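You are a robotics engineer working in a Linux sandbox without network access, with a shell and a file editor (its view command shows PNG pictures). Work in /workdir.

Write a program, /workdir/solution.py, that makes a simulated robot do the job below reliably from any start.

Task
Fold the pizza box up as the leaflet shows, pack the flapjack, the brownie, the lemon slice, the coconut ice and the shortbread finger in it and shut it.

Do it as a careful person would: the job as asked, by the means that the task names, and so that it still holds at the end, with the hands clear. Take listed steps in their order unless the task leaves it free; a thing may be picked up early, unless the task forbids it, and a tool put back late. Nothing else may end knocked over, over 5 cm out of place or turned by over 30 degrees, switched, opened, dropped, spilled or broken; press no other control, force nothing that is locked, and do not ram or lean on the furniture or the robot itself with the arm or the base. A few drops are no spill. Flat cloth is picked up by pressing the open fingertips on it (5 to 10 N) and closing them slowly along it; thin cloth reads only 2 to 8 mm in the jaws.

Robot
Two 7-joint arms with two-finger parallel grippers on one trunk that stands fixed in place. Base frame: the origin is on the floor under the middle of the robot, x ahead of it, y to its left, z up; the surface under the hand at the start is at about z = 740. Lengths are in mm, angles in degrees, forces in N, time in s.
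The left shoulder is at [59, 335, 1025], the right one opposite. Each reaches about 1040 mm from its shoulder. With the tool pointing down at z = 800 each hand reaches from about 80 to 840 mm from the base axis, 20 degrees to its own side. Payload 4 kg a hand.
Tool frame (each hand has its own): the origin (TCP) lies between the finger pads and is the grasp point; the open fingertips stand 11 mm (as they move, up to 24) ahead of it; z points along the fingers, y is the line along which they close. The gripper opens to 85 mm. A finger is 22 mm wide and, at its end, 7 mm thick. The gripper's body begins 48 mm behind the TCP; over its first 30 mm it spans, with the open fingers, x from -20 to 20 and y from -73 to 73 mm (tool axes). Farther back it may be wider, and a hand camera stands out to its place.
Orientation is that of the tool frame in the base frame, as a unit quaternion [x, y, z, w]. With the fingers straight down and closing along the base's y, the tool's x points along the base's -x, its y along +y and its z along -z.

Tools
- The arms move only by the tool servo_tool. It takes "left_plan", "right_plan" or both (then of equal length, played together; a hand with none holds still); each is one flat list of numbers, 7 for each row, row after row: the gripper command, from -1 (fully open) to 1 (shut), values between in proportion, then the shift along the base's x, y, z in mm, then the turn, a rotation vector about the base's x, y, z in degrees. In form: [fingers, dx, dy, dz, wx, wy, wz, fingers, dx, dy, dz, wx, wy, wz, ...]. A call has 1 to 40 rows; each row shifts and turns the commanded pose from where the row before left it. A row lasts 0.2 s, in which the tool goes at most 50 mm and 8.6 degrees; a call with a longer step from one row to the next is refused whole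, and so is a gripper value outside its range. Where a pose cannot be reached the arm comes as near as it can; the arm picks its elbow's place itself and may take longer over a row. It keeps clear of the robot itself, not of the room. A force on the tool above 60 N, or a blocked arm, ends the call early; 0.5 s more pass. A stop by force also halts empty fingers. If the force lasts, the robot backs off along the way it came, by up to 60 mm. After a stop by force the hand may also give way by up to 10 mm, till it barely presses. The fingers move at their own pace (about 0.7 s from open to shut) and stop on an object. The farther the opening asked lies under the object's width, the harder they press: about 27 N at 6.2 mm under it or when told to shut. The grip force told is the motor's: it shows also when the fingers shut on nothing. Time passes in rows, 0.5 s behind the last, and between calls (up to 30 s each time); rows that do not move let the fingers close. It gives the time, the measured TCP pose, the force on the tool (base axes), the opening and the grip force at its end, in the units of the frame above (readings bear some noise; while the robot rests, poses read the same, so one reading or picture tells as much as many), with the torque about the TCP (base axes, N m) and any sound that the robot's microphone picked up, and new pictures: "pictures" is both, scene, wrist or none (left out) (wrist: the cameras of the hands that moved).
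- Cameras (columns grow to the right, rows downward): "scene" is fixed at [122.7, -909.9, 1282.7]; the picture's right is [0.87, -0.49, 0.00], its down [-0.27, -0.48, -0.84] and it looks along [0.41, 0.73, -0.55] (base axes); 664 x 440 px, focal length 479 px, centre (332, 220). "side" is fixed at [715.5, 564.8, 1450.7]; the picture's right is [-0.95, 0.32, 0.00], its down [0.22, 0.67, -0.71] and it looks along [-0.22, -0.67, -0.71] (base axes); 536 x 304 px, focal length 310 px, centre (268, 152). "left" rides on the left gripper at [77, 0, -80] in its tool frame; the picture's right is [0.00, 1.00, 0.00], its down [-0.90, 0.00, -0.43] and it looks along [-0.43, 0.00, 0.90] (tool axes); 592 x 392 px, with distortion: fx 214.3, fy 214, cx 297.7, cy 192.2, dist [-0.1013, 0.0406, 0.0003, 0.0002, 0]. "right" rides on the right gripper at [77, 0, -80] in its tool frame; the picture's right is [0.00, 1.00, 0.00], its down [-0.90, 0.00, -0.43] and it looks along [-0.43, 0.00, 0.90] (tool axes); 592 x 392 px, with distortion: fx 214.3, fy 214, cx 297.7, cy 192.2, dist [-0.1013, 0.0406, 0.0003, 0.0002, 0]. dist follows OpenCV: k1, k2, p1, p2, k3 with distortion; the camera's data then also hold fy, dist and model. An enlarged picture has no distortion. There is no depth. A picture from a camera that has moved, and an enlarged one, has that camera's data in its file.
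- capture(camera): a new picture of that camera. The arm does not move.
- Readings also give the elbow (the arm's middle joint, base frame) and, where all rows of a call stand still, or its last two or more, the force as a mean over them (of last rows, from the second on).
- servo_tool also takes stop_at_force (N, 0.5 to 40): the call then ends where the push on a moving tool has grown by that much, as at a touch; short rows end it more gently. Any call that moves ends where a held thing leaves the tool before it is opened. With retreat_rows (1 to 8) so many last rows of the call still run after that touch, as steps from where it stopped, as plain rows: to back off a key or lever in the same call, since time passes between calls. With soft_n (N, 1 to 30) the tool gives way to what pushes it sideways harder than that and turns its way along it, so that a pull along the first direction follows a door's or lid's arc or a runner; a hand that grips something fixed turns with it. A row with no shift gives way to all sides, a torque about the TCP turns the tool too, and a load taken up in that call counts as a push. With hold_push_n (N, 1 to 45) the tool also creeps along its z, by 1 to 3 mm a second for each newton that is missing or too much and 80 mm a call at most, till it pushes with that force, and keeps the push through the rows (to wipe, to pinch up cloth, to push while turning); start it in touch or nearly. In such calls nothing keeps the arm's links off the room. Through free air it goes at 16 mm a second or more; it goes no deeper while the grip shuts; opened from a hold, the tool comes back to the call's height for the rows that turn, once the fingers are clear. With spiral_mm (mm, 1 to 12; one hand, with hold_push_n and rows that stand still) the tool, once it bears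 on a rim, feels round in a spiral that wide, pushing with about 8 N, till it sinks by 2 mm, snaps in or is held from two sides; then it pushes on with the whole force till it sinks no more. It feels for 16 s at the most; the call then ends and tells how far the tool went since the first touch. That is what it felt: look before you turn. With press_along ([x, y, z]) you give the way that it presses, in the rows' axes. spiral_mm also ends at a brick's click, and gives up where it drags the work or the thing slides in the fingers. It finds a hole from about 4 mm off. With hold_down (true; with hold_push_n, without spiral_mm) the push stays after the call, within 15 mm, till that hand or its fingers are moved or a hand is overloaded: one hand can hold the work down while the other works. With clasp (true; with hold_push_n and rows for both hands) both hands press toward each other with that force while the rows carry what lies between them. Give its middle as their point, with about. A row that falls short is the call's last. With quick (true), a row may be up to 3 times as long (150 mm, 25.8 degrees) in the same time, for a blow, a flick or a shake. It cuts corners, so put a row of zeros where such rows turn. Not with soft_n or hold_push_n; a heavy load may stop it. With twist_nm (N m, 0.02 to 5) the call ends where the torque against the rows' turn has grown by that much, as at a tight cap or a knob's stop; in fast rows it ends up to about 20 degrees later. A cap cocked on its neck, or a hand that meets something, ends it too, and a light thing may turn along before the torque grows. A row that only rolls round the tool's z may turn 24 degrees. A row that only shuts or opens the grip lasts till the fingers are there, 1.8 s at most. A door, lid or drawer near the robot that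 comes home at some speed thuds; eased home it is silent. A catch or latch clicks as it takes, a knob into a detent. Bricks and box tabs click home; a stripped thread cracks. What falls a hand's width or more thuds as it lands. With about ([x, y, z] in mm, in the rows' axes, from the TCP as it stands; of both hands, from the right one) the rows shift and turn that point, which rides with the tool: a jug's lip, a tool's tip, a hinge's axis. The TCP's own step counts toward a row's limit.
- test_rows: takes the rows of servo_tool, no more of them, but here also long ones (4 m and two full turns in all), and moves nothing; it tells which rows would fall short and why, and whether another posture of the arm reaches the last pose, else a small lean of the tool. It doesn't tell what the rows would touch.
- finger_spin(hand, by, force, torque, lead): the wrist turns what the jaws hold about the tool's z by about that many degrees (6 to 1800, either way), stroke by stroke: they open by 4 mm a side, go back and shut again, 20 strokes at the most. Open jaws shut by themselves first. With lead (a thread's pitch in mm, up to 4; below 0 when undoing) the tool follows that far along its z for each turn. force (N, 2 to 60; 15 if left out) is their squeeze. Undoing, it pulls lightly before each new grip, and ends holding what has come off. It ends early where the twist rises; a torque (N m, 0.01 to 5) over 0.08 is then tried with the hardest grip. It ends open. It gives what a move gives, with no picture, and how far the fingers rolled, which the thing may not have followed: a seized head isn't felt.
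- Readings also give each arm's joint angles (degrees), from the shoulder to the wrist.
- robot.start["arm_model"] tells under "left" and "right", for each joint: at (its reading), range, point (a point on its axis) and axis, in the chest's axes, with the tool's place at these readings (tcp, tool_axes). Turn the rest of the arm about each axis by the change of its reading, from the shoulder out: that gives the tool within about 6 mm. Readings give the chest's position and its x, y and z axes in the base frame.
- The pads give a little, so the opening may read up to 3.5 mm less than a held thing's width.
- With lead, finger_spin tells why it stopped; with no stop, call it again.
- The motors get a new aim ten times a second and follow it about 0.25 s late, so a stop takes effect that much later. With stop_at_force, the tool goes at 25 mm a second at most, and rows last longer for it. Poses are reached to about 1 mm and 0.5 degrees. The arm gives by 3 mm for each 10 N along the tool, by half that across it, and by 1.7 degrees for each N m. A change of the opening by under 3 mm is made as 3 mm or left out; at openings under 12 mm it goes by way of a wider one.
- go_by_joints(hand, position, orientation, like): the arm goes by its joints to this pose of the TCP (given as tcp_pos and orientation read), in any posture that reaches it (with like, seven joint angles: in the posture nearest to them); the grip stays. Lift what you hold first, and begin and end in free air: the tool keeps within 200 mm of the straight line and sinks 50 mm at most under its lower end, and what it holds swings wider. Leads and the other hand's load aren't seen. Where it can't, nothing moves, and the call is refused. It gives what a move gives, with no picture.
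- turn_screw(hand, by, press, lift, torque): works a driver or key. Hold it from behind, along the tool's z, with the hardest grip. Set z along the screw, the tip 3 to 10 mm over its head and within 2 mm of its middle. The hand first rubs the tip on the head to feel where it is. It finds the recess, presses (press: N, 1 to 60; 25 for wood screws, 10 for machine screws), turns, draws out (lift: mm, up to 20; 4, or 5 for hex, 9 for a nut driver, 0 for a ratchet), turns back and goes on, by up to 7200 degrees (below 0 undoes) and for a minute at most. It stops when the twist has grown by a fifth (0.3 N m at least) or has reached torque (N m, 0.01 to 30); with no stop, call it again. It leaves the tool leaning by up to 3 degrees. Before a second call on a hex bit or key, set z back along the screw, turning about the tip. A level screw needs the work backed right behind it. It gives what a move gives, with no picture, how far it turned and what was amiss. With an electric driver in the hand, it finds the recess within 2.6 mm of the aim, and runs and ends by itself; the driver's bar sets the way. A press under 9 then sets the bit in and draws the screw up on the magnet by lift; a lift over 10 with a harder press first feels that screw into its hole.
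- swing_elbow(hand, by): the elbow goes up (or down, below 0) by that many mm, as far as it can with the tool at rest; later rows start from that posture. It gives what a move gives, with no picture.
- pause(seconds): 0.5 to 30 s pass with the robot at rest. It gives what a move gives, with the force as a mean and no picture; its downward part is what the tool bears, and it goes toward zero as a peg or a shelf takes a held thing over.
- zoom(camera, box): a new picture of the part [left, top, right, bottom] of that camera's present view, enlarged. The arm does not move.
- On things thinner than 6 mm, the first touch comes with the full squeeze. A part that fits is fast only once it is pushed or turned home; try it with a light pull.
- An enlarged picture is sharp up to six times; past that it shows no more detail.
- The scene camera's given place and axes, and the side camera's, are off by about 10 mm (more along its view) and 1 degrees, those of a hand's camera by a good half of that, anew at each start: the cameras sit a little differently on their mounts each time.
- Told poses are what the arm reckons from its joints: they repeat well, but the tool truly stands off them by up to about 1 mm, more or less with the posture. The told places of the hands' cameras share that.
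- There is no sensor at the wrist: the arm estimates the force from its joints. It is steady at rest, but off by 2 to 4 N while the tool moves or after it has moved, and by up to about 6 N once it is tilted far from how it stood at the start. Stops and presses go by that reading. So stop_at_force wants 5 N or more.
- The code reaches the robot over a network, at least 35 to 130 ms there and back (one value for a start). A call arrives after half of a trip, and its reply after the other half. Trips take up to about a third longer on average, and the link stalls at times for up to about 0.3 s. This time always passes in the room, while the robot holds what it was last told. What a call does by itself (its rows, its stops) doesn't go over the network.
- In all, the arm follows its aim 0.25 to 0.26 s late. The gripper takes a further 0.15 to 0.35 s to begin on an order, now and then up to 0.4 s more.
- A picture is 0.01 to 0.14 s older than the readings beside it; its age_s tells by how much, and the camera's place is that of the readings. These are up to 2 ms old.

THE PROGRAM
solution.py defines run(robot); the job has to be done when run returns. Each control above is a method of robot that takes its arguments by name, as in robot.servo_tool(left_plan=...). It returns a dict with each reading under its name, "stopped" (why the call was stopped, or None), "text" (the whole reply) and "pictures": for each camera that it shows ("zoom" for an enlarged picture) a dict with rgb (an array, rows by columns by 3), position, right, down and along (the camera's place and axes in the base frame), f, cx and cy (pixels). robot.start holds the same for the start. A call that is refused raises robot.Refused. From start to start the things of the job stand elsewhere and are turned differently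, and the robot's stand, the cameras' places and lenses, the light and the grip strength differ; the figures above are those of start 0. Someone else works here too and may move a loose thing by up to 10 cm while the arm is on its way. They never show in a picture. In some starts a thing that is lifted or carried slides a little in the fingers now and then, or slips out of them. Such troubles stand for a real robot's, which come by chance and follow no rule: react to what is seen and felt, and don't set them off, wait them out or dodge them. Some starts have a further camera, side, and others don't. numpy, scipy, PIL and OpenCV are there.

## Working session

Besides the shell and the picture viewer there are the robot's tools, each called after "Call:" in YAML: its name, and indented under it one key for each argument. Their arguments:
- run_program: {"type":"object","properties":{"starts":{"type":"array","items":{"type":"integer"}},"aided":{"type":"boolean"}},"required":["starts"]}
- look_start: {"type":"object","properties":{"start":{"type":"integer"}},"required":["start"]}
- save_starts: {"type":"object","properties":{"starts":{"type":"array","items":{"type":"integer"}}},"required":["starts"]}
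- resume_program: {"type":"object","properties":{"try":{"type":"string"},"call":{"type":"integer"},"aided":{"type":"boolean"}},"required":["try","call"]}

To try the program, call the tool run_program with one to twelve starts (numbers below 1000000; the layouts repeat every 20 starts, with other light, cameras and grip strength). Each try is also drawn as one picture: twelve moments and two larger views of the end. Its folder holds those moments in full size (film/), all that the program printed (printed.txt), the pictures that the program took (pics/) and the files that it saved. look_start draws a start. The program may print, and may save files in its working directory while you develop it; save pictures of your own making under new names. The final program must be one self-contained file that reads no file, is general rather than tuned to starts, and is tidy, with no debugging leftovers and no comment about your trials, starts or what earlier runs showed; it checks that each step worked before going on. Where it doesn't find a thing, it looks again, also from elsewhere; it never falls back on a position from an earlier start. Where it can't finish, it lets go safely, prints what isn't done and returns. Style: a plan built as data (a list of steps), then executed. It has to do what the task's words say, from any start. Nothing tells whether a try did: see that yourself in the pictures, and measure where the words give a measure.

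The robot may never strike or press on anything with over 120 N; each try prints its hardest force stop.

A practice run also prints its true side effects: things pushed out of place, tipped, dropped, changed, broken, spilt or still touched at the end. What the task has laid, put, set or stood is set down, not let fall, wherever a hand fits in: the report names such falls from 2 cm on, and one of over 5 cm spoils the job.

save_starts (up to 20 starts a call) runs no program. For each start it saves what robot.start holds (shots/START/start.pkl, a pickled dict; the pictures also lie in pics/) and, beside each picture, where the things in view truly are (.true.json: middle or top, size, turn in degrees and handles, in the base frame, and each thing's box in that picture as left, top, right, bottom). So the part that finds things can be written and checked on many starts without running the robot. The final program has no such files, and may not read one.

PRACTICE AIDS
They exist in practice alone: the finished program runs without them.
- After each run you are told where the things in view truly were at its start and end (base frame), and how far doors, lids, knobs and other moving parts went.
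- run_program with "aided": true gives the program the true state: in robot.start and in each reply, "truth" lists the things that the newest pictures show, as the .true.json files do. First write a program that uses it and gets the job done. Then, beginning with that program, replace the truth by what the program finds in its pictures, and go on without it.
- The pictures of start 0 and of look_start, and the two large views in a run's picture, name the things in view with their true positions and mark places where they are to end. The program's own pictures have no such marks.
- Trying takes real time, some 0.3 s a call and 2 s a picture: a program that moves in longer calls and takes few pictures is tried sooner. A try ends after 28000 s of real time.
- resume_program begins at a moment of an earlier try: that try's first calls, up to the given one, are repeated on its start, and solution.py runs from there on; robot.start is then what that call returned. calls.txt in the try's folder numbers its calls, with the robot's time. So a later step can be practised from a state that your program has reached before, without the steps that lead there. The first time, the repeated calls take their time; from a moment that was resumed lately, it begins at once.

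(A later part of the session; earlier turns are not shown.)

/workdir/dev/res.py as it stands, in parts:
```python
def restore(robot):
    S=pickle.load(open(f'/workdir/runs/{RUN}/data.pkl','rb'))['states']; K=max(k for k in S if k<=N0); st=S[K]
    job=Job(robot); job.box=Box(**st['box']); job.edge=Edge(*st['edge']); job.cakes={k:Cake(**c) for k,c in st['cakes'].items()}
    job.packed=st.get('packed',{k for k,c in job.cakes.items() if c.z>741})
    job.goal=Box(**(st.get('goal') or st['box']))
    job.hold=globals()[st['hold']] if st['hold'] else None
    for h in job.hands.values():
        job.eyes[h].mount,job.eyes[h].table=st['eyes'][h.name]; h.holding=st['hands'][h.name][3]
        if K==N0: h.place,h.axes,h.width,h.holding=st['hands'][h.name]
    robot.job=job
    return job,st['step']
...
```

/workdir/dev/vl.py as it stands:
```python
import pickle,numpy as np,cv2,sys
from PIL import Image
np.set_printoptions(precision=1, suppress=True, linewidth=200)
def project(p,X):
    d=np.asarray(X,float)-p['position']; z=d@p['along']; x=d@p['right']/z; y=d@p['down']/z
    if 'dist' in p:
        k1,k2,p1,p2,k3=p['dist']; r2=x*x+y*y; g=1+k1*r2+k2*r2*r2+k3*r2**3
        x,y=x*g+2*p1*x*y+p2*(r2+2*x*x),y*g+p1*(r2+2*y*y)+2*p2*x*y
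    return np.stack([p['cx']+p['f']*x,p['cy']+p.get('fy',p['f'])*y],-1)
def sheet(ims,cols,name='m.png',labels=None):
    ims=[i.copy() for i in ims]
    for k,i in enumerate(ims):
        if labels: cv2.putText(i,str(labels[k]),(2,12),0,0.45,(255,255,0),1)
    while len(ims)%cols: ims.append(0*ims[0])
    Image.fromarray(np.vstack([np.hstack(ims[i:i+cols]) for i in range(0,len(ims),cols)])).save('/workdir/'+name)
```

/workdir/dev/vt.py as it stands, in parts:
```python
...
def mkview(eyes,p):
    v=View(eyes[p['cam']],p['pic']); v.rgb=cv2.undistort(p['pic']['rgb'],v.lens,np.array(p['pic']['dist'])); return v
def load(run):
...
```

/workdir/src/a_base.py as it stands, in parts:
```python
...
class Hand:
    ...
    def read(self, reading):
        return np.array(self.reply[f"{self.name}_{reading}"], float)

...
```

Call:
run_program:
  starts: [40,21,22,23,24,25]

```text
start 40: the program ran to its end; ended at 800 s after 471 calls; force stops 0; side effects: none; picture: runs/078_start40/film.png
truly, at the start (base frame, mm): pizza box middle [543.0, -259.0, 741.0], turned 143.0 degrees; flapjack middle [649.0, 249.0, 749.0], turned 63.0 degrees; pizza box inside top [542.0, -260.0, 743.0], turned 143.0 degrees; brownie middle [488.0, 184.0, 750.0], turned 104.0 degrees; lemon slice middle [507.0, 18.0, 750.0], turned -170.0 degrees; coconut ice middle [630.0, 157.0, 750.0], turned -179.0 degrees; shortbread finger middle [676.0, 99.0, 748.0], turned 16.0 degrees; pizza box right side middle [450.0, -190.0, 741.0], turned to 0.0 degrees (shut 90.0, open 0.0); pizza box right front ear middle [523.0, -92.0, 741.0], turned to -0.0 degrees (shut 90.0, open 0.0); pizza box front wall middle [615.0, -162.0, 741.0], turned to -0.0 degrees (shut 90.0, open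 0.0); pizza box right back ear middle [379.0, -287.0, 741.0], turned to 0.0 degrees (shut 90.0, open 0.0); pizza box wall top middle [632.0, -140.0, 741.0], turned to -0.0 degrees (shut 90.0, open 0.0); pizza box back wall middle [471.0, -356.0, 741.0], turned to -0.0 degrees (shut 90.0, open 0.0); pizza box inner wall middle [648.0, -118.0, 741.0], turned to 0.0 degrees (shut 90.0, open 0.0); pizza box left side middle [636.0, -328.0, 741.0], turned to -0.0 degrees (shut 90.0, open 0.0); pizza box left front ear middle [709.0, -230.0, 741.0], turned to -0.0 degrees (shut 90.0, open 0.0)
truly, at the end (base frame, mm): pizza box middle [496.0, -115.0, 741.0], turned 164.0 degrees; flapjack middle [520.0, -164.0, 752.0], turned 74.0 degrees; pizza box inside top [496.0, -116.0, 743.0], turned 164.0 degrees; brownie middle [447.0, -157.0, 753.0], turned 74.0 degrees; coconut ice middle [476.0, -53.0, 753.0], turned 164.0 degrees; shortbread finger middle [461.0, -101.0, 751.0], turned -16.0 degrees; pizza box wall top middle [522.0, -25.0, 790.0], turned to 79.2 degrees (shut 90.0, open 0.0); pizza box front wall middle [522.0, -22.0, 766.0], turned to 89.5 degrees (shut 90.0, open 0.0); pizza box inner wall middle [521.0, -28.0, 767.0], turned to 99.8 degrees (shut 90.0, open 0.0); pizza box lid flap middle [519.0, -35.0, 767.0], turned to 101.9 degrees (shut 90.0, open 0.0); pizza box back wall middle [470.0, -207.0, 766.0], turned to 90.7 degrees (shut 90.0, open 0.0); pizza box left front ear middle [582.0, -42.0, 766.0], turned to 89.6 degrees (shut 90.0, open 0.0); pizza box right back ear middle [409.0, -183.0, 766.0], turned to 97.1 degrees (shut 90.0, open 0.0); pizza box lid middle [495.0, -119.0, 788.0], turned to 90.4 degrees (shut 90.0, open 0.0); pizza box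 left back ear middle [534.0, -220.0, 766.0], turned to 95.5 degrees (shut 90.0, open 0.0); pizza box right lid wing middle [411.0, -92.0, 769.0], turned to 87.7 degrees (shut 90.0, open 0.0)
truly, parts that move: pizza box right side turns from 90 (shut) to 0 (open) degrees: 0 at the start, 0 to 144.3 on the way, 89.4 at the end; pizza box right front ear turns from 90 (shut) to 0 (open) degrees: -0 at the start, -23 to 145.7 on the way, 89.6 at the end; pizza box front wall turns from 90 (shut) to 0 (open) degrees: -0 at the start, -0 to 92.8 on the way, 89.5 at the end; pizza box right back ear turns from 90 (shut) to 0 (open) degrees: 0 at the start, -23 to 165.7 on the way, 97.1 at the end; pizza box wall top turns from 90 (shut) to 0 (open) degrees: -0 at the start, -0 to 93.4 on the way, 79.2 at the end; pizza box back wall turns from 90 (shut) to 0 (open) degrees: -0 at the start, -0.2 to 90.7 on the way, 90.7 at the end; pizza box inner wall turns from 90 (shut) to 0 (open) degrees: 0 at the start, 0 to 108.3 on the way, 99.8 at the end; pizza box left side turns from 90 (shut) to 0 (open) degrees: -0 at the start, -0 to 144.7 on the way, 89.3 at the end
The box is folded, packed and shut.

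start 21: the program ran to its end; ended at 806 s after 470 calls; force stops 0; side effects: none; picture: runs/078_start21/film.png
truly, at the start (base frame, mm): pizza box middle [454.0, -235.0, 741.0], turned 165.0 degrees; flapjack middle [423.0, 115.0, 749.0], turned 143.0 degrees; pizza box inside top [453.0, -236.0, 743.0], turned 165.0 degrees; brownie middle [509.0, 140.0, 750.0], turned -15.0 degrees; lemon slice middle [590.0, 168.0, 750.0], turned 149.0 degrees; coconut ice middle [619.0, 32.0, 750.0], turned 169.0 degrees; shortbread finger middle [377.0, 26.0, 748.0], turned 173.0 degrees; pizza box back wall middle [422.0, -351.0, 741.0], turned to -0.0 degrees (shut 90.0, open 0.0); pizza box left side middle [565.0, -265.0, 741.0], turned to 0.0 degrees (shut 90.0, open 0.0); pizza box left back ear middle [534.0, -381.0, 741.0], turned to 0.0 degrees (shut 90.0, open 0.0); pizza box right side middle [342.0, -205.0, 741.0], turned to 0.0 degrees (shut 90.0, open 0.0); pizza box right back ear middle [311.0, -321.0, 741.0], turned to 0.0 degrees (shut 90.0, open 0.0); pizza box front wall middle [485.0, -118.0, 741.0], turned to -0.0 degrees (shut 90.0, open 0.0); pizza box left front ear middle [597.0, -147.0, 741.0], turned to -0.0 degrees (shut 90.0, open 0.0); pizza box wall top middle [492.0, -92.0, 741.0], turned to -0.0 degrees (shut 90.0, open 0.0); pizza box lid middle [392.0, -463.0, 741.0], turned to 0.0 degrees (shut 90.0, open 0.0)
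truly, at the end (base frame, mm): pizza box middle [457.0, -116.0, 741.0], turned 164.0 degrees; flapjack middle [480.0, -166.0, 752.0], turned 74.0 degrees; pizza box inside top [456.0, -117.0, 743.0], turned 164.0 degrees; brownie middle [409.0, -158.0, 753.0], turned -16.0 degrees; lemon slice middle [501.0, -93.0, 753.0], turned 74.0 degrees; coconut ice middle [438.0, -53.0, 753.0], turned 164.0 degrees; shortbread finger middle [423.0, -104.0, 751.0], turned 164.0 degrees; pizza box wall top middle [482.0, -26.0, 790.0], turned to 80.9 degrees (shut 90.0, open 0.0); pizza box front wall middle [483.0, -23.0, 766.0], turned to 89.5 degrees (shut 90.0, open 0.0); pizza box inner wall middle [481.0, -30.0, 767.0], turned to 98.1 degrees (shut 90.0, open 0.0); pizza box lid flap middle [479.0, -37.0, 767.0], turned to 102.2 degrees (shut 90.0, open 0.0); pizza box right front ear middle [422.0, -9.0, 766.0], turned to 89.6 degrees (shut 90.0, open 0.0); pizza box back wall middle [430.0, -208.0, 766.0], turned to 90.7 degrees (shut 90.0, open 0.0); pizza box left front ear middle [543.0, -43.0, 766.0], turned to 89.6 degrees (shut 90.0, open 0.0); pizza box right back ear middle [370.0, -184.0, 766.0], turned to 97.0 degrees (shut 90.0, open 0.0); pizza box lid middle [456.0, -120.0, 788.0], turned to 90.4 degrees (shut 90.0, open 0.0)
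truly, parts that move: pizza box back wall turns from 90 (shut) to 0 (open) degrees: -0 at the start, -0.2 to 90.7 on the way, 90.7 at the end; pizza box left side turns from 90 (shut) to 0 (open) degrees: 0 at the start, 0 to 145.3 on the way, 89.4 at the end; pizza box left back ear turns from 90 (shut) to 0 (open) degrees: 0 at the start, -25.7 to 163.5 on the way, 96.1 at the end; pizza box right side turns from 90 (shut) to 0 (open) degrees: 0 at the start, 0 to 144.7 on the way, 89.4 at the end; pizza box right back ear turns from 90 (shut) to 0 (open) degrees: 0 at the start, -24 to 165.2 on the way, 97 at the end; pizza box front wall turns from 90 (shut) to 0 (open) degrees: -0 at the start, -0 to 92.5 on the way, 89.5 at the end; pizza box left front ear turns from 90 (shut) to 0 (open) degrees: -0 at the start, -25.7 to 146.9 on the way, 89.6 at the end; pizza box wall top turns from 90 (shut) to 0 (open) degrees: -0 at the start, -0 to 98.4 on the way, 80.9 at the end
The box is folded, packed and shut.

start 22: the program ran to its end; ended at 819 s after 474 calls; force stops 0; side effects: none; picture: runs/078_start22/film.png
truly, at the start (base frame, mm): pizza box middle [432.0, -161.0, 741.0], turned 163.0 degrees; flapjack middle [315.0, 26.0, 749.0], turned -152.0 degrees; pizza box inside top [432.0, -162.0, 743.0], turned 163.0 degrees; brownie middle [492.0, 114.0, 750.0], turned 98.0 degrees; lemon slice middle [572.0, 176.0, 750.0], turned 33.0 degrees; coconut ice middle [593.0, 68.0, 750.0], turned 129.0 degrees; shortbread finger middle [375.0, 211.0, 748.0], turned 78.0 degrees; pizza box front wall middle [467.0, -45.0, 741.0], turned to -0.0 degrees (shut 90.0, open 0.0); pizza box right side middle [321.0, -128.0, 741.0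], turned to 0.0 degrees (shut 90.0, open 0.0); pizza box left side middle [543.0, -193.0, 741.0], turned to 0.0 degrees (shut 90.0, open 0.0); pizza box wall top middle [474.0, -19.0, 741.0], turned to -0.0 degrees (shut 90.0, open 0.0); pizza box back wall middle [398.0, -276.0, 741.0], turned to -0.0 degrees (shut 90.0, open 0.0); pizza box right front ear middle [356.0, -10.0, 741.0], turned to -0.0 degrees (shut 90.0, open 0.0); pizza box left front ear middle [578.0, -76.0, 741.0], turned to -0.0 degrees (shut 90.0, open 0.0); pizza box inner wall middle [482.0, 7.0, 741.0], turned to 0.0 degrees (shut 90.0, open 0.0); pizza box right back ear middle [287.0, -243.0, 741.0], turned to 0.0 degrees (shut 90.0, open 0.0)
truly, at the end (base frame, mm): pizza box middle [462.0, -118.0, 741.0], turned 166.0 degrees; flapjack middle [488.0, -169.0, 752.0], turned -104.0 degrees; pizza box inside top [461.0, -120.0, 743.0], turned 166.0 degrees; brownie middle [415.0, -163.0, 753.0], turned 77.0 degrees; lemon slice middle [506.0, -93.0, 753.0], turned 76.0 degrees; coconut ice middle [440.0, -60.0, 753.0], turned 166.0 degrees; shortbread finger middle [427.0, -110.0, 751.0], turned 166.0 degrees; pizza box wall top middle [484.0, -27.0, 790.0], turned to 77.2 degrees (shut 90.0, open 0.0); pizza box inner wall middle [483.0, -31.0, 767.0], turned to 101.7 degrees (shut 90.0, open 0.0); pizza box front wall middle [485.0, -24.0, 766.0], turned to 89.6 degrees (shut 90.0, open 0.0); pizza box lid flap middle [481.0, -38.0, 765.0], turned to 101.5 degrees (shut 90.0, open 0.0); pizza box right front ear middle [423.0, -12.0, 766.0], turned to 89.6 degrees (shut 90.0, open 0.0); pizza box back wall middle [438.0, -212.0, 766.0], turned to 90.7 degrees (shut 90.0, open 0.0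); pizza box right back ear middle [377.0, -190.0, 766.0], turned to 95.9 degrees (shut 90.0, open 0.0); pizza box left front ear middle [545.0, -42.0, 766.0], turned to 89.6 degrees (shut 90.0, open 0.0); pizza box lid middle [460.0, -122.0, 787.0], turned to 90.9 degrees (shut 90.0, open 0.0)
truly, parts that move: pizza box front wall turns from 90 (shut) to 0 (open) degrees: -0 at the start, -0 to 92.7 on the way, 89.6 at the end; pizza box right side turns from 90 (shut) to 0 (open) degrees: 0 at the start, 0 to 142.2 on the way, 89.5 at the end; pizza box left side turns from 90 (shut) to 0 (open) degrees: 0 at the start, 0 to 146.8 on the way, 89.4 at the end; pizza box wall top turns from 90 (shut) to 0 (open) degrees: -0 at the start, -0 to 85.3 on the way, 77.2 at the end; pizza box back wall turns from 90 (shut) to 0 (open) degrees: -0 at the start, -0.2 to 90.7 on the way, 90.7 at the end; pizza box right front ear turns from 90 (shut) to 0 (open) degrees: -0 at the start, -17 to 147.6 on the way, 89.6 at the end; pizza box left front ear turns from 90 (shut) to 0 (open) degrees: -0 at the start, -28.1 to 145.6 on the way, 89.6 at the end; pizza box inner wall turns from 90 (shut) to 0 (open) degrees: 0 at the start, 0 to 108.8 on the way, 101.7 at the end
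The box is folded, packed and shut.

start 23: the program ran to its end; ended at 733 s after 438 calls; force stops 0; side effects: none; picture: runs/078_start23/film.png
truly, at the start (base frame, mm): pizza box middle [534.0, -236.0, 741.0], turned 166.0 degrees; flapjack middle [433.0, 209.0, 749.0], turned 132.0 degrees; pizza box inside top [534.0, -238.0, 743.0], turned 166.0 degrees; brownie middle [416.0, 49.0, 750.0], turned 81.0 degrees; lemon slice middle [648.0, 91.0, 750.0], turned -141.0 degrees; coconut ice middle [353.0, -31.0, 750.0], turned 80.0 degrees; shortbread finger middle [537.0, 83.0, 748.0], turned -63.0 degrees; pizza box back wall middle [506.0, -353.0, 741.0], turned to -0.0 degrees (shut 90.0, open 0.0); pizza box left side middle [647.0, -263.0, 741.0], turned to 0.0 degrees (shut 90.0, open 0.0); pizza box left back ear middle [618.0, -380.0, 741.0], turned to 0.0 degrees (shut 90.0, open 0.0); pizza box right side middle [422.0, -209.0, 741.0], turned to 0.0 degrees (shut 90.0, open 0.0); pizza box right back ear middle [394.0, -326.0, 741.0], turned to 0.0 degrees (shut 90.0, open 0.0); pizza box front wall middle [563.0, -119.0, 741.0], turned to -0.0 degrees (shut 90.0, open 0.0); pizza box lid middle [479.0, -466.0, 741.0], turned to 0.0 degrees (shut 90.0, open 0.0); pizza box left lid wing middle [581.0, -494.0, 741.0], turned to 0.0 degrees (shut 90.0, open 0.0); pizza box left front ear middle [676.0, -144.0, 741.0], turned to -0.0 degrees (shut 90.0, open 0.0)
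truly, at the end (base frame, mm): pizza box middle [457.0, -115.0, 741.0], turned 165.0 degrees; flapjack middle [481.0, -167.0, 752.0], turned 75.0 degrees; pizza box inside top [457.0, -117.0, 743.0], turned 165.0 degrees; brownie middle [409.0, -158.0, 753.0], turned 76.0 degrees; lemon slice middle [501.0, -90.0, 753.0], turned -105.0 degrees; coconut ice middle [435.0, -55.0, 753.0], turned -16.0 degrees; shortbread finger middle [422.0, -105.0, 751.0], turned -15.0 degrees; pizza box wall top middle [481.0, -25.0, 790.0], turned to 80.9 degrees (shut 90.0, open 0.0); pizza box front wall middle [482.0, -22.0, 766.0], turned to 89.5 degrees (shut 90.0, open 0.0); pizza box inner wall middle [480.0, -29.0, 767.0], turned to 98.2 degrees (shut 90.0, open 0.0); pizza box lid flap middle [478.0, -36.0, 766.0], turned to 102.3 degrees (shut 90.0, open 0.0); pizza box right front ear middle [421.0, -9.0, 766.0], turned to 89.6 degrees (shut 90.0, open 0.0); pizza box back wall middle [432.0, -208.0, 766.0], turned to 90.7 degrees (shut 90.0, open 0.0); pizza box left front ear middle [541.0, -41.0, 766.0], turned to 89.6 degrees (shut 90.0, open 0.0); pizza box right back ear middle [371.0, -185.0, 766.0], turned to 97.1 degrees (shut 90.0, open 0.0); pizza box lid middle [456.0, -120.0, 787.0], turned to 90.7 degrees (shut 90.0, open 0.0)
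truly, parts that move: pizza box back wall turns from 90 (shut) to 0 (open) degrees: -0 at the start, -0.1 to 90.7 on the way, 90.7 at the end; pizza box left side turns from 90 (shut) to 0 (open) degrees: 0 at the start, -0.1 to 146.4 on the way, 89.7 at the end; pizza box left back ear turns from 90 (shut) to 0 (open) degrees: 0 at the start, -27.9 to 163.8 on the way, 95.9 at the end; pizza box right side turns from 90 (shut) to 0 (open) degrees: 0 at the start, 0 to 144.5 on the way, 89.5 at the end; pizza box right back ear turns from 90 (shut) to 0 (open) degrees: 0 at the start, -23.3 to 165.8 on the way, 97.1 at the end; pizza box front wall turns from 90 (shut) to 0 (open) degrees: -0 at the start, -0 to 92.4 on the way, 89.5 at the end; pizza box lid turns from 90 (shut) to 0 (open) degrees: 0 at the start, -2.7 to 90.7 on the way, 90.7 at the end; pizza box left lid wing turns from 90 (shut) to 0 (open) degrees: 0 at the start, -0.2 to 102.7 on the way, 87.8 at the end
The box is folded, packed and shut.

start 24: the program ran to its end; ended at 799 s after 453 calls; force stops 0; side effects: none; picture: runs/078_start24/film.png
truly, at the start (base frame, mm): pizza box middle [472.0, -356.0, 741.0], turned -167.0 degrees; flapjack middle [444.0, 73.0, 749.0], turned -97.0 degrees; pizza box inside top [473.0, -357.0, 743.0], turned -167.0 degrees; brownie middle [407.0, -17.0, 750.0], turned 64.0 degrees; lemon slice middle [608.0, -7.0, 750.0], turned 78.0 degrees; coconut ice middle [376.0, 164.0, 750.0], turned -22.0 degrees; shortbread finger middle [332.0, -23.0, 748.0], turned -123.0 degrees; pizza box left side middle [585.0, -329.0, 741.0], turned to 0.0 degrees (shut 90.0, open 0.0); pizza box back wall middle [500.0, -473.0, 741.0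], turned to -0.0 degrees (shut 90.0, open 0.0); pizza box left back ear middle [612.0, -447.0, 741.0], turned to 0.0 degrees (shut 90.0, open 0.0); box leaflet middle [800.0, -397.0, 873.0], turned -98.0 degrees; pizza box right side middle [360.0, -382.0, 741.0], turned to 0.0 degrees (shut 90.0, open 0.0); pizza box right back ear middle [387.0, -499.0, 741.0], turned to 0.0 degrees (shut 90.0, open 0.0); pizza box front wall middle [445.0, -238.0, 741.0], turned to -0.0 degrees (shut 90.0, open 0.0); pizza box lid middle [526.0, -586.0, 741.0], turned to 0.0 degrees (shut 90.0, open 0.0); pizza box left lid wing middle [630.0, -565.0, 741.0], turned to 0.0 degrees (shut 90.0, open 0.0)
truly, at the end (base frame, mm): pizza box middle [456.0, -117.0, 741.0], turned 165.0 degrees; flapjack middle [481.0, -168.0, 752.0], turned -105.0 degrees; pizza box inside top [456.0, -119.0, 743.0], turned 165.0 degrees; brownie middle [409.0, -159.0, 753.0], turned -15.0 degrees; lemon slice middle [502.0, -94.0, 753.0], turned 74.0 degrees; coconut ice middle [437.0, -56.0, 753.0], turned -16.0 degrees; shortbread finger middle [422.0, -106.0, 751.0], turned -15.0 degrees; pizza box wall top middle [481.0, -27.0, 790.0], turned to 80.6 degrees (shut 90.0, open 0.0); pizza box front wall middle [482.0, -24.0, 766.0], turned to 89.5 degrees (shut 90.0, open 0.0); pizza box inner wall middle [480.0, -31.0, 767.0], turned to 98.4 degrees (shut 90.0, open 0.0); pizza box lid flap middle [478.0, -38.0, 766.0], turned to 102.8 degrees (shut 90.0, open 0.0); pizza box right front ear middle [421.0, -11.0, 766.0], turned to 89.6 degrees (shut 90.0, open 0.0); pizza box back wall middle [431.0, -210.0, 766.0], turned to 90.7 degrees (shut 90.0, open 0.0); pizza box right back ear middle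 [370.0, -187.0, 766.0], turned to 97.0 degrees (shut 90.0, open 0.0); pizza box left front ear middle [541.0, -44.0, 766.0], turned to 89.6 degrees (shut 90.0, open 0.0); pizza box left back ear middle [495.0, -222.0, 766.0], turned to 96.0 degrees (shut 90.0, open 0.0)
truly, parts that move: pizza box left side turns from 90 (shut) to 0 (open) degrees: 0 at the start, 0 to 146.5 on the way, 89.4 at the end; pizza box back wall turns from 90 (shut) to 0 (open) degrees: -0 at the start, -0 to 90.7 on the way, 90.7 at the end; pizza box left back ear turns from 90 (shut) to 0 (open) degrees: 0 at the start, -27.9 to 163.5 on the way, 96 at the end; pizza box right side turns from 90 (shut) to 0 (open) degrees: 0 at the start, 0 to 144 on the way, 89.5 at the end; pizza box right back ear turns from 90 (shut) to 0 (open) degrees: 0 at the start, -22 to 165.4 on the way, 97 at the end; pizza box front wall turns from 90 (shut) to 0 (open) degrees: -0 at the start, -0 to 92.6 on the way, 89.5 at the end; pizza box lid turns from 90 (shut) to 0 (open) degrees: 0 at the start, -3.4 to 90.7 on the way, 90.7 at the end; pizza box left lid wing turns from 90 (shut) to 0 (open) degrees: 0 at the start, -0.1 to 105.3 on the way, 87.7 at the end
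The box is folded, packed and shut.

start 25: the program ran to its end; ended at 825 s after 471 calls; force stops 0; side effects: none; picture: runs/078_start25/film.png
truly, at the start (base frame, mm): pizza box middle [439.0, -239.0, 741.0], turned 154.0 degrees; flapjack middle [348.0, 31.0, 749.0], turned 129.0 degrees; pizza box inside top [438.0, -241.0, 743.0], turned 154.0 degrees; brownie middle [430.0, 122.0, 750.0], turned 46.0 degrees; lemon slice middle [412.0, 227.0, 750.0], turned 147.0 degrees; coconut ice middle [311.0, -44.0, 750.0], turned 161.0 degrees; shortbread finger middle [545.0, 178.0, 748.0], turned 103.0 degrees; pizza box left side middle [543.0, -290.0, 741.0], turned to 0.0 degrees (shut 90.0, open 0.0); pizza box back wall middle [386.0, -348.0, 741.0], turned to -0.0 degrees (shut 90.0, open 0.0); pizza box left back ear middle [490.0, -398.0, 741.0], turned to 0.0 degrees (shut 90.0, open 0.0); pizza box front wall middle [492.0, -131.0, 741.0], turned to -0.0 degrees (shut 90.0, open 0.0); pizza box left front ear middle [597.0, -180.0, 741.0], turned to -0.0 degrees (shut 90.0, open 0.0); pizza box right side middle [335.0, -188.0, 741.0], turned to 0.0 degrees (shut 90.0, open 0.0); pizza box wall top middle [505.0, -106.0, 741.0], turned to -0.0 degrees (shut 90.0, open 0.0); pizza box right back ear middle [283.0, -296.0, 741.0], turned to 0.0 degrees (shut 90.0, open 0.0); pizza box inner wall middle [516.0, -82.0, 741.0], turned to 0.0 degrees (shut 90.0, open 0.0)
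truly, at the end (base frame, mm): pizza box middle [459.0, -116.0, 741.0], turned 167.0 degrees; flapjack middle [486.0, -165.0, 752.0], turned 77.0 degrees; pizza box inside top [458.0, -118.0, 743.0], turned 167.0 degrees; brownie middle [413.0, -161.0, 753.0], turned -13.0 degrees; lemon slice middle [502.0, -91.0, 753.0], turned 77.0 degrees; coconut ice middle [437.0, -56.0, 753.0], turned 167.0 degrees; shortbread finger middle [425.0, -107.0, 751.0], turned 167.0 degrees; pizza box wall top middle [480.0, -25.0, 790.0], turned to 81.6 degrees (shut 90.0, open 0.0); pizza box front wall middle [481.0, -22.0, 766.0], turned to 89.5 degrees (shut 90.0, open 0.0); pizza box inner wall middle [479.0, -29.0, 767.0], turned to 97.4 degrees (shut 90.0, open 0.0); pizza box right front ear middle [420.0, -11.0, 766.0], turned to 89.6 degrees (shut 90.0, open 0.0); pizza box lid flap middle [478.0, -36.0, 764.0], turned to 100.9 degrees (shut 90.0, open 0.0); pizza box back wall middle [437.0, -210.0, 766.0], turned to 90.7 degrees (shut 90.0, open 0.0); pizza box right back ear middle [375.0, -188.0, 766.0], turned to 97.6 degrees (shut 90.0, open 0.0); pizza box left front ear middle [541.0, -39.0, 766.0], turned to 89.6 degrees (shut 90.0, open 0.0); pizza box lid middle [458.0, -120.0, 786.0], turned to 91.4 degrees (shut 90.0, open 0.0)
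truly, parts that move: pizza box left side turns from 90 (shut) to 0 (open) degrees: 0 at the start, 0 to 146.6 on the way, 89.6 at the end; pizza box back wall turns from 90 (shut) to 0 (open) degrees: -0 at the start, -0.1 to 90.7 on the way, 90.7 at the end; pizza box left back ear turns from 90 (shut) to 0 (open) degrees: 0 at the start, -27.9 to 162.5 on the way, 95.4 at the end; pizza box front wall turns from 90 (shut) to 0 (open) degrees: -0 at the start, -0 to 92.5 on the way, 89.5 at the end; pizza box left front ear turns from 90 (shut) to 0 (open) degrees: -0 at the start, -27.9 to 148.6 on the way, 89.6 at the end; pizza box right side turns from 90 (shut) to 0 (open) degrees: 0 at the start, 0 to 146.4 on the way, 89.7 at the end; pizza box wall top turns from 90 (shut) to 0 (open) degrees: -0 at the start, -0 to 98.4 on the way, 81.6 at the end; pizza box right back ear turns from 90 (shut) to 0 (open) degrees: 0 at the start, -27.9 to 166.5 on the way, 97.6 at the end
The box is folded, packed and shut.
```

```bash
cd /workdir; ./sm.sh 078_start40 078_start21 078_start22 078_start23 078_start24 078_start25; grep -A4 "break the far" runs/078*/log.txt | grep LW= | cut -c1-130; cp solution.py keep/sol_078.py
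```

```text
== 078_start40 end 471 799.4 real 1262
  find the cakes @12 | [20] cakes co 631,156 m1.1 fl 651,248 m1.1 le 507,18 m1.4 br 490,183 m2.3 sh 677,98 m1.6
  set the left side upright  | [156] right hand : row 22 (row 22: joint 6 at its end (1 is at the shoulder); short by 5.0 mm and 3.0 degrees)
  set the left side upright  | [156] reach right 533..737
== 078_start21 end 470 805.4 real 1262
  fold the left wing @283 | [295] CLOSE look True d=[ 7.3 -1.5 -1.4] q=205/0.71
  pack the flapjack @349 | [355] stop: stopped in row 6 (left hand): the held thing left the tool; the commanded pose is now the
  pack the brownie @364 | [368] brow misfit 4.60 d=[-20.8  25.   13.8]
  pack the brownie @364 | [376] cakes br 454,178 m1.2 co 619,31 m1.2 le 590,168 m1.5 sh 378,27 m1.7
  pack the brownie @364 | [382] stop: stopped in row 6 (left hand): the held thing left the tool; the commanded pose is now the
  pack the brownie @364 | [382] grip w 42.8 f 5.8
  pack the brownie @364 | [391] brow misfit 2.41 d=[-1.   0.2  3.5]
== 078_start22 end 474 819.0 real 1265
  fold the left wing @299 | [305] gap 94 links (6, 6) j3 -19.8 -41.3
  fold the left wing @299 | [311] CLOSE look False d=[0. 0. 0.] q=182/0.66
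== 078_start23 end 438 732.7 real 1189
  fold the left wing @265 | [277] CLOSE look True d=[ 1.3 -4.1 -0.3] q=257/0.89
  pack the brownie @345 | [359] brow misfit 2.28 d=[-2.   0.5  2.2]
== 078_start24 end 453 798.9 real 1241
  find the cakes @12 | [20] cakes fl 445,74 m1.7 le 610,-7 m1.6 co 376,166 m1.5 br 409,-17 m2.2 sh 332,-22 m1.8
  fold the left wing @267 | [280] CLOSE look True d=[ 3.1 -2.2 -0.9] q=196/0.71
  pack the flapjack @334 | [340] stop: stopped in row 6 (left hand): the held thing left the tool; the commanded pose is now the
  pack the brownie @349 | [355] stop: stopped in row 6 (left hand): the held thing left the tool; the commanded pose is now the
  pack the brownie @349 | [355] grip w 50.8 f 0.0
  pack the lemon slice @364 | [368] lemo misfit 2.58 d=[ 7.5 22.5 13.8]
  pack the lemon slice @364 | [370] lemo misfit 1.48 d=[  3.5  26.2 -14.8]
  pack the lemon slice @364 | [376] stop: stopped in row 6 (left hand): the held thing left the tool; the commanded pose is now the
  pack the lemon slice @364 | [376] grip w 31.3 f 0.2
  pack the lemon slice @364 | [377] grip w 31.3 f 0.2
  pack the coconut ice @386 | [392] stop: stopped in row 6 (left hand): the held thing left the tool; the commanded pose is now the
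  pack the coconut ice @386 | [392] grip w 43.3 f 4.7
  pack the coconut ice @386 | [398] stop: stopped in row 4 (left hand): the held thing left the tool; the commanded pose is now the
== 078_start25 end 471 824.9 real 1315
  find the cakes @12 | [20] cakes br 431,122 m2.1 co 309,-45 m1.9 le 348,30 m2.2 sh 544,178 m2.1
  find the cakes @12 | [22] cakes br 430,122 m2.1 fl 347,32 m2.5 co 309,-45 m1.9 le 410,227 m2.2 sh 544,176 m2.2
  bring the blank to the edg | [67] CLOSE look False d=[0. 0. 0.] q=93/0.68
  bring the front panels ove | [208] box 383,-291/179.1 d=[-1. -0. -0.] q=254/0.83
  fold the left wing @286 | [298] CLOSE look True d=[ 4.9  0.  -1.3] q=218/0.78
  pack the shortbread finger | [412] shor misfit 3.62 d=[-25.8  21.8 -26.2]
  pack the shortbread finger | [420] cakes sh 628,169 m2.1
runs/078_start21/log.txt-   [114] box 381,-289/178.4 d=[ 1. -0. -0.] q=310/0.95  RS=48 LS=24 LW=20
runs/078_start22/log.txt-   [114] box 379,-287/178.5 d=[ 2.  1. -0.] q=327/0.96  RS=50 LS=23 LW=19
runs/078_start23/log.txt-   [96] box 387,-288/177.9 d=[ 3.  1. -0.] q=319/0.94  RS=47 LS=25 LW=21
runs/078_start24/log.txt-   [96] box 381,-288/180.2 d=[ 3.  0. -0.] q=330/0.91  RS=49 LS=25 LW=20
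runs/078_start25/log.txt-   [116] box 382,-286/179.6 d=[ 3.  2. -0.] q=307/0.86  RS=50 LS=24 LW=21
runs/078_start40/log.txt-   [114] box 486,-287/177.6 d=[ 3.  1. -1.] q=347/0.97  RS=49 LS=22 LW=18
```

View /workdir/runs/078_start40/film.png

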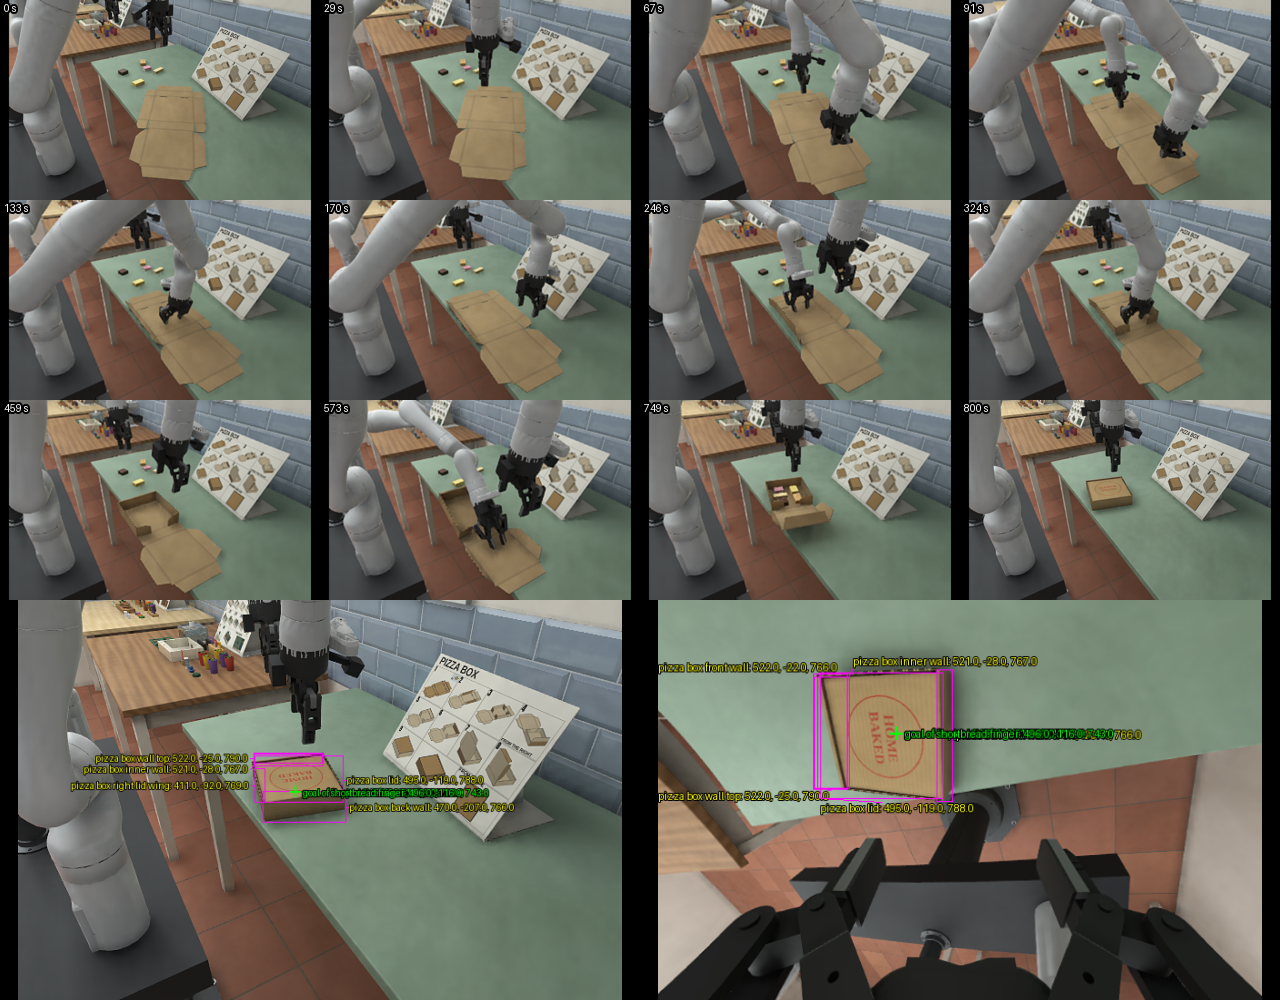

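```bash
cd /workdir; ls -t dev | head -30; sed -n '/^pack the flap/,/^bring the box/p' runs/078_start24/log.txt | cut -c1-120; sed -n '338,342p;353,358p' runs/078_start24/calls.txt | cut -c1-250
```

```text
shim1.py
res.py
cv3.py
cv1.py
cv4.py
cv2_.py
trace.py
kclose.py
kin.py
fk.py
sub.py
vt.py
x2.py
shim0.py
vl.py
x1.py
dry.py
truths.py
r.py
p6.py
p4.py
p2.py
lib.py
p5.py
p3.py
common.py
o4.py
k1.py
o3.py
e5.py
pack the flapjack @334 j3 6 -42
   [336] flap misfit 0.75 d=[ 0.5 -1.  -0.5] 
   [338] flap misfit 0.71 d=[-0.8 -0.2 -0.2] 
   [340] stop: stopped in row 6 (left hand): the held thing left the tool; the commanded pose is now the 
   [340] grip w 31.5 f 1.5
   [341] grip w 31.5 f 1.1
   [349] flap misfit 1.40 d=[ 0.5 -1.5  1.2] 
pack the brownie @349 j3 -9 -42
   [351] brow misfit 1.00 d=[0.2 0.  0.2] 
   [353] brow misfit 0.99 d=[-0.2  0.2  0.2] 
   [355] stop: stopped in row 6 (left hand): the held thing left the tool; the commanded pose is now the 
   [355] grip w 50.8 f 0.0
   [356] grip w 41.6 f 1.6
   [364] brow misfit 1.97 d=[0.8 0.2 1.5] 
pack the lemon slice @364 j3 -10 -42
   [366] lemo misfit 1.33 d=[-0.8  0.  -1. ] 
   [368] lemo misfit 2.58 d=[ 7.5 22.5 13.8] 
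   [370] lemo misfit 1.48 d=[  3.5  26.2 -14.8] 
   [372] lemo misfit 1.33 d=[0.  3.8 0.8] 
   [374] lemo misfit 1.41 d=[-0.2 -0.2 -0.2] 
   [376] stop: stopped in row 6 (left hand): the held thing left the tool; the commanded pose is now the 
   [376] grip w 31.3 f 0.2
   [377] grip w 31.3 f 0.2
   [386] lemo misfit 1.45 d=[ 1.8  0.2 -1. ] 
pack the coconut ice @386 j3 -8 -42
   [388] coco misfit 0.95 d=[ 0.8 -1.8  1. ] 
   [390] coco misfit 1.02 d=[-0.2 -0.5  0.5] 
   [392] stop: stopped in row 6 (left hand): the held thing left the tool; the commanded pose is now the 
   [392] grip w 43.3 f 4.7
   [393] grip w 41.6 f 1.1
   [398] stop: stopped in row 4 (left hand): the held thing left the tool; the commanded pose is now the 
   [402] coco misfit 0.98 d=[ 1.5  1.  -0.7] 
pack the shortbread finger @402 j3 -9 -42
   [404] shor misfit 1.62 d=[-0.2 -0.5  0. ] 
   [406] shor misfit 1.47 d=[ 0. -1.  1.] 
   [408] grip w 24.8 f 3.7
   [416] shor misfit 1.27 d=[ 0.   0.2 -0.5] 
bring the box between the hands @416 j3 30 -42
338 634.2 s capture
339 635.5 s servo_tool
340 638.6 s servo_tool
341 640.4 s servo_tool
342 643.4 s servo_tool
353 655.8 s capture
354 657.1 s servo_tool
355 659.0 s servo_tool
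356 660.8 s servo_tool
357 664.0 s servo_tool
358 664.2 s capture
```

```bash
cd /workdir && cat > /tmp/v1.py <<'E'
exec(open('/workdir/dev/vt.py').read())
D,eyes=load('078_start25')
ims=[]
for i,p in enumerate(D['pics']):
    if p['step']=='find the cakes':
        v=mkview(eyes,p); ims.append(v.rgb[:300])
print(len(ims),eyes['left'].table)
from PIL import Image
Image.fromarray(np.vstack([np.hstack(ims[:2]),np.hstack(ims[2:4])])).save('/workdir/m.png')
E
python /tmp/v1.py
```

```text
5 [-0.1  0.2  5.2]
```

View /workdir/m.png

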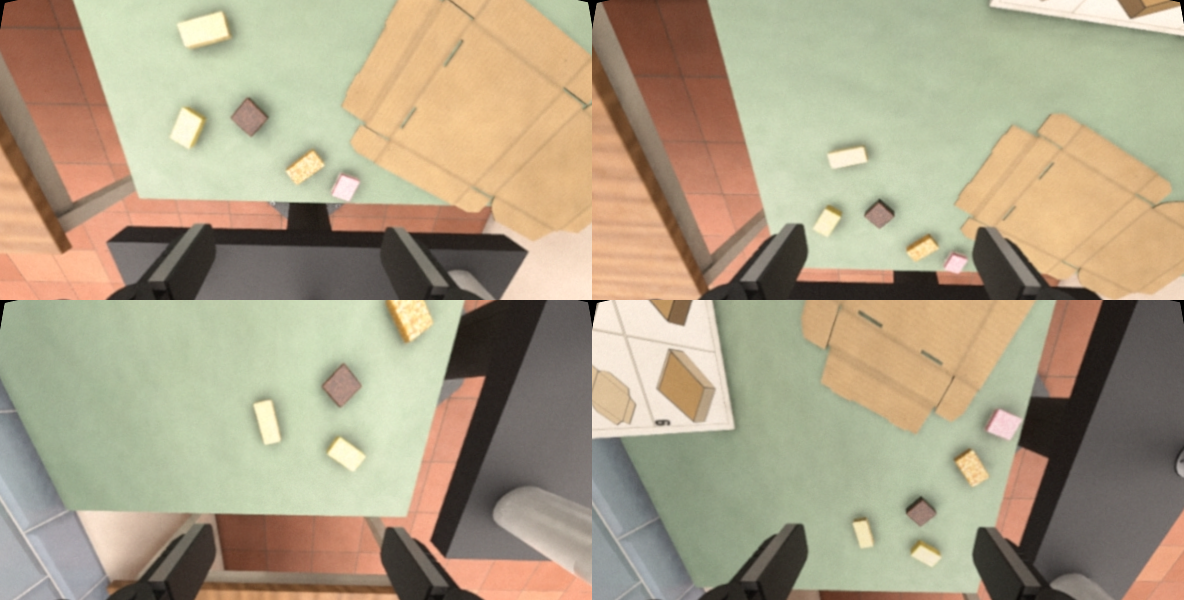

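```bash
cd /workdir && cat dev/cv1.py dev/cv3.py dev/cv4.py dev/truths.py | cut -c1-220; ls -d runs/*/data.pkl | tr '\n' ' ' | sed 's/runs\///g; s/\/data.pkl//g'
```

```text
exec(open('/workdir/dev/vt.py').read())
def survey(run,step='find the cakes'):
    D,eyes=load(run); st=[s for k,s in sorted(D['states'].items()) if s['edge']][0]
    ps=[p for p in D['pics'] if p['step']==step]
    return D,eyes,Edge(*st['edge']),Box(**st['box']),ps,[mkview(eyes,p) for p in ps]
def drawc(v,cakes,scale=1):
    im=cv2.resize(v.rgb,None,fx=scale,fy=scale,interpolation=cv2.INTER_CUBIC)
    for c in cakes:
        P=v.project(c.corners()+UP*c.size[2]); cv2.polylines(im,[np.int32(16*((P+.5)*scale-.5))],True,(0,0,255),1,cv2.LINE_AA,4)
        cv2.putText(im,c.name[:2],tuple(np.int32(P.max(0)*scale)),0,0.4,(0,0,255))
    return im
if __name__=='__main__':
    rows=[]
    for run in sys.argv[1:]:
        D,eyes,edge,box,ps,views=survey(run); C=find_cakes(views,edge,[]); print(run,edge,len(views))
        rows.append(np.hstack([drawc(v,C.values()) for v in views[:3]]))
    cv2.imwrite('/workdir/m.png',np.vstack(rows)[...,::-1])
exec(open('/workdir/dev/cv1.py').read().split("if __name__")[0])
_lsa=linear_sum_assignment; _fc=fit_cake; ALL=[]
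def fit_cake(c,v,a,b):
    r=_fc(c,v,a,b); ALL.append((r[0],r[1],discolouring(r[0],v),len(v))); return r
for run in sys.argv[1:]:
    D,eyes,edge,box,ps,views=survey(run); T={}
    for p in ps: T.update(p['truth'])
    ALL.clear(); t=time.time(); C=find_cakes(views,edge,[]); print(run,len(views),f'{time.time()-t:.1f}s',len(C))
    for i in range(0,len(ALL),5):
        F=ALL[i:i+5]; b=min(F,key=lambda f:f[1]); n=min((np.hypot(*(vec(b[0].x,b[0].y)-T[n]['centre'][:2])),n) for n in SIZES if n in T)
        ok=any(c is f[0] for f in F for c in C.values())
        if b[1]<3.4: print(f"   {'*' if ok else ' '} {b[0].x:.0f},{b[0].y:.0f} v{b[3]} true {n[1][:2]} e{n[0]:.0f} |",' '.join(f"{f[0].name[:2]} {f[1]:.1f}/{f[2]:.2f}" for f in F))
exec(open('/workdir/dev/cv2_.py').read().rsplit('\nif __name__',1)[0])
S=spots(); rng=np.random.default_rng(0); R={}; E={}
for run,n,t,v,box in S:
    ms={}
    for k,size in SIZES.items():
        ms[k]=fit_cake(replace(t,name=k,size=size,x=t.x+rng.uniform(-3,3),y=t.y+rng.uniform(-3,3)),[v],20,20)[1]
    R.setdefault((t.name[:4],t.z>741),[]).append([ms[k]-(ms[t.name] if k!=t.name else 0) for k in SIZES])
for k in sorted(R):
    A=np.array(R[k]); print(k,len(A),*[f'{n[:2]} {A[:,i].min():.2f}..{A[:,i].max():.2f}' for i,n in enumerate(SIZES)])
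import json,glob,numpy as np
XE=[372,283,255,280,270,272,222,324,283,270,285,320,322,280,322,230,284,227,212,335]
def truth(s):
    T={}
    for f in glob.glob(f'/workdir/shots/{s}/pics/*.true.json'):
        for t in json.load(open(f))['things']: T[t['name'].replace('pizza box ','')]=t
    return T
034_start0 034_start18 034_start4 037_start0 037_start16 037_start18 039_start0 039_start17 039_start18 040_start18 041_start0 042_start0 042_start18 043_start0 043_start18 044_start0 045_start0 046_start0 047_start0 048_start0 049_start0 050_start0 051_start0 052_start0 053_start0 054_start0 055_start0 056_start0 057_start18 058_start18 059_start18 060_start1 060_start2 060_start3 060_start4 061_start1 062_start1 063_start1 064_start1 065_start1 066_start1 067_start10 067_start5 067_start6 067_start7 067_start8 067_start9 068_start9 069_start9 070_start9 071_start9 072_start9 073_start9 074_start11 074_start13 074_start15 074_start17 074_start26 074_start28 075_start26 076_start14 076_start19 076_start20 076_start31 076_start36 076_start46 077_start20 078_start21 078_start22 078_start23 078_start24 078_start25 078_start40 
```

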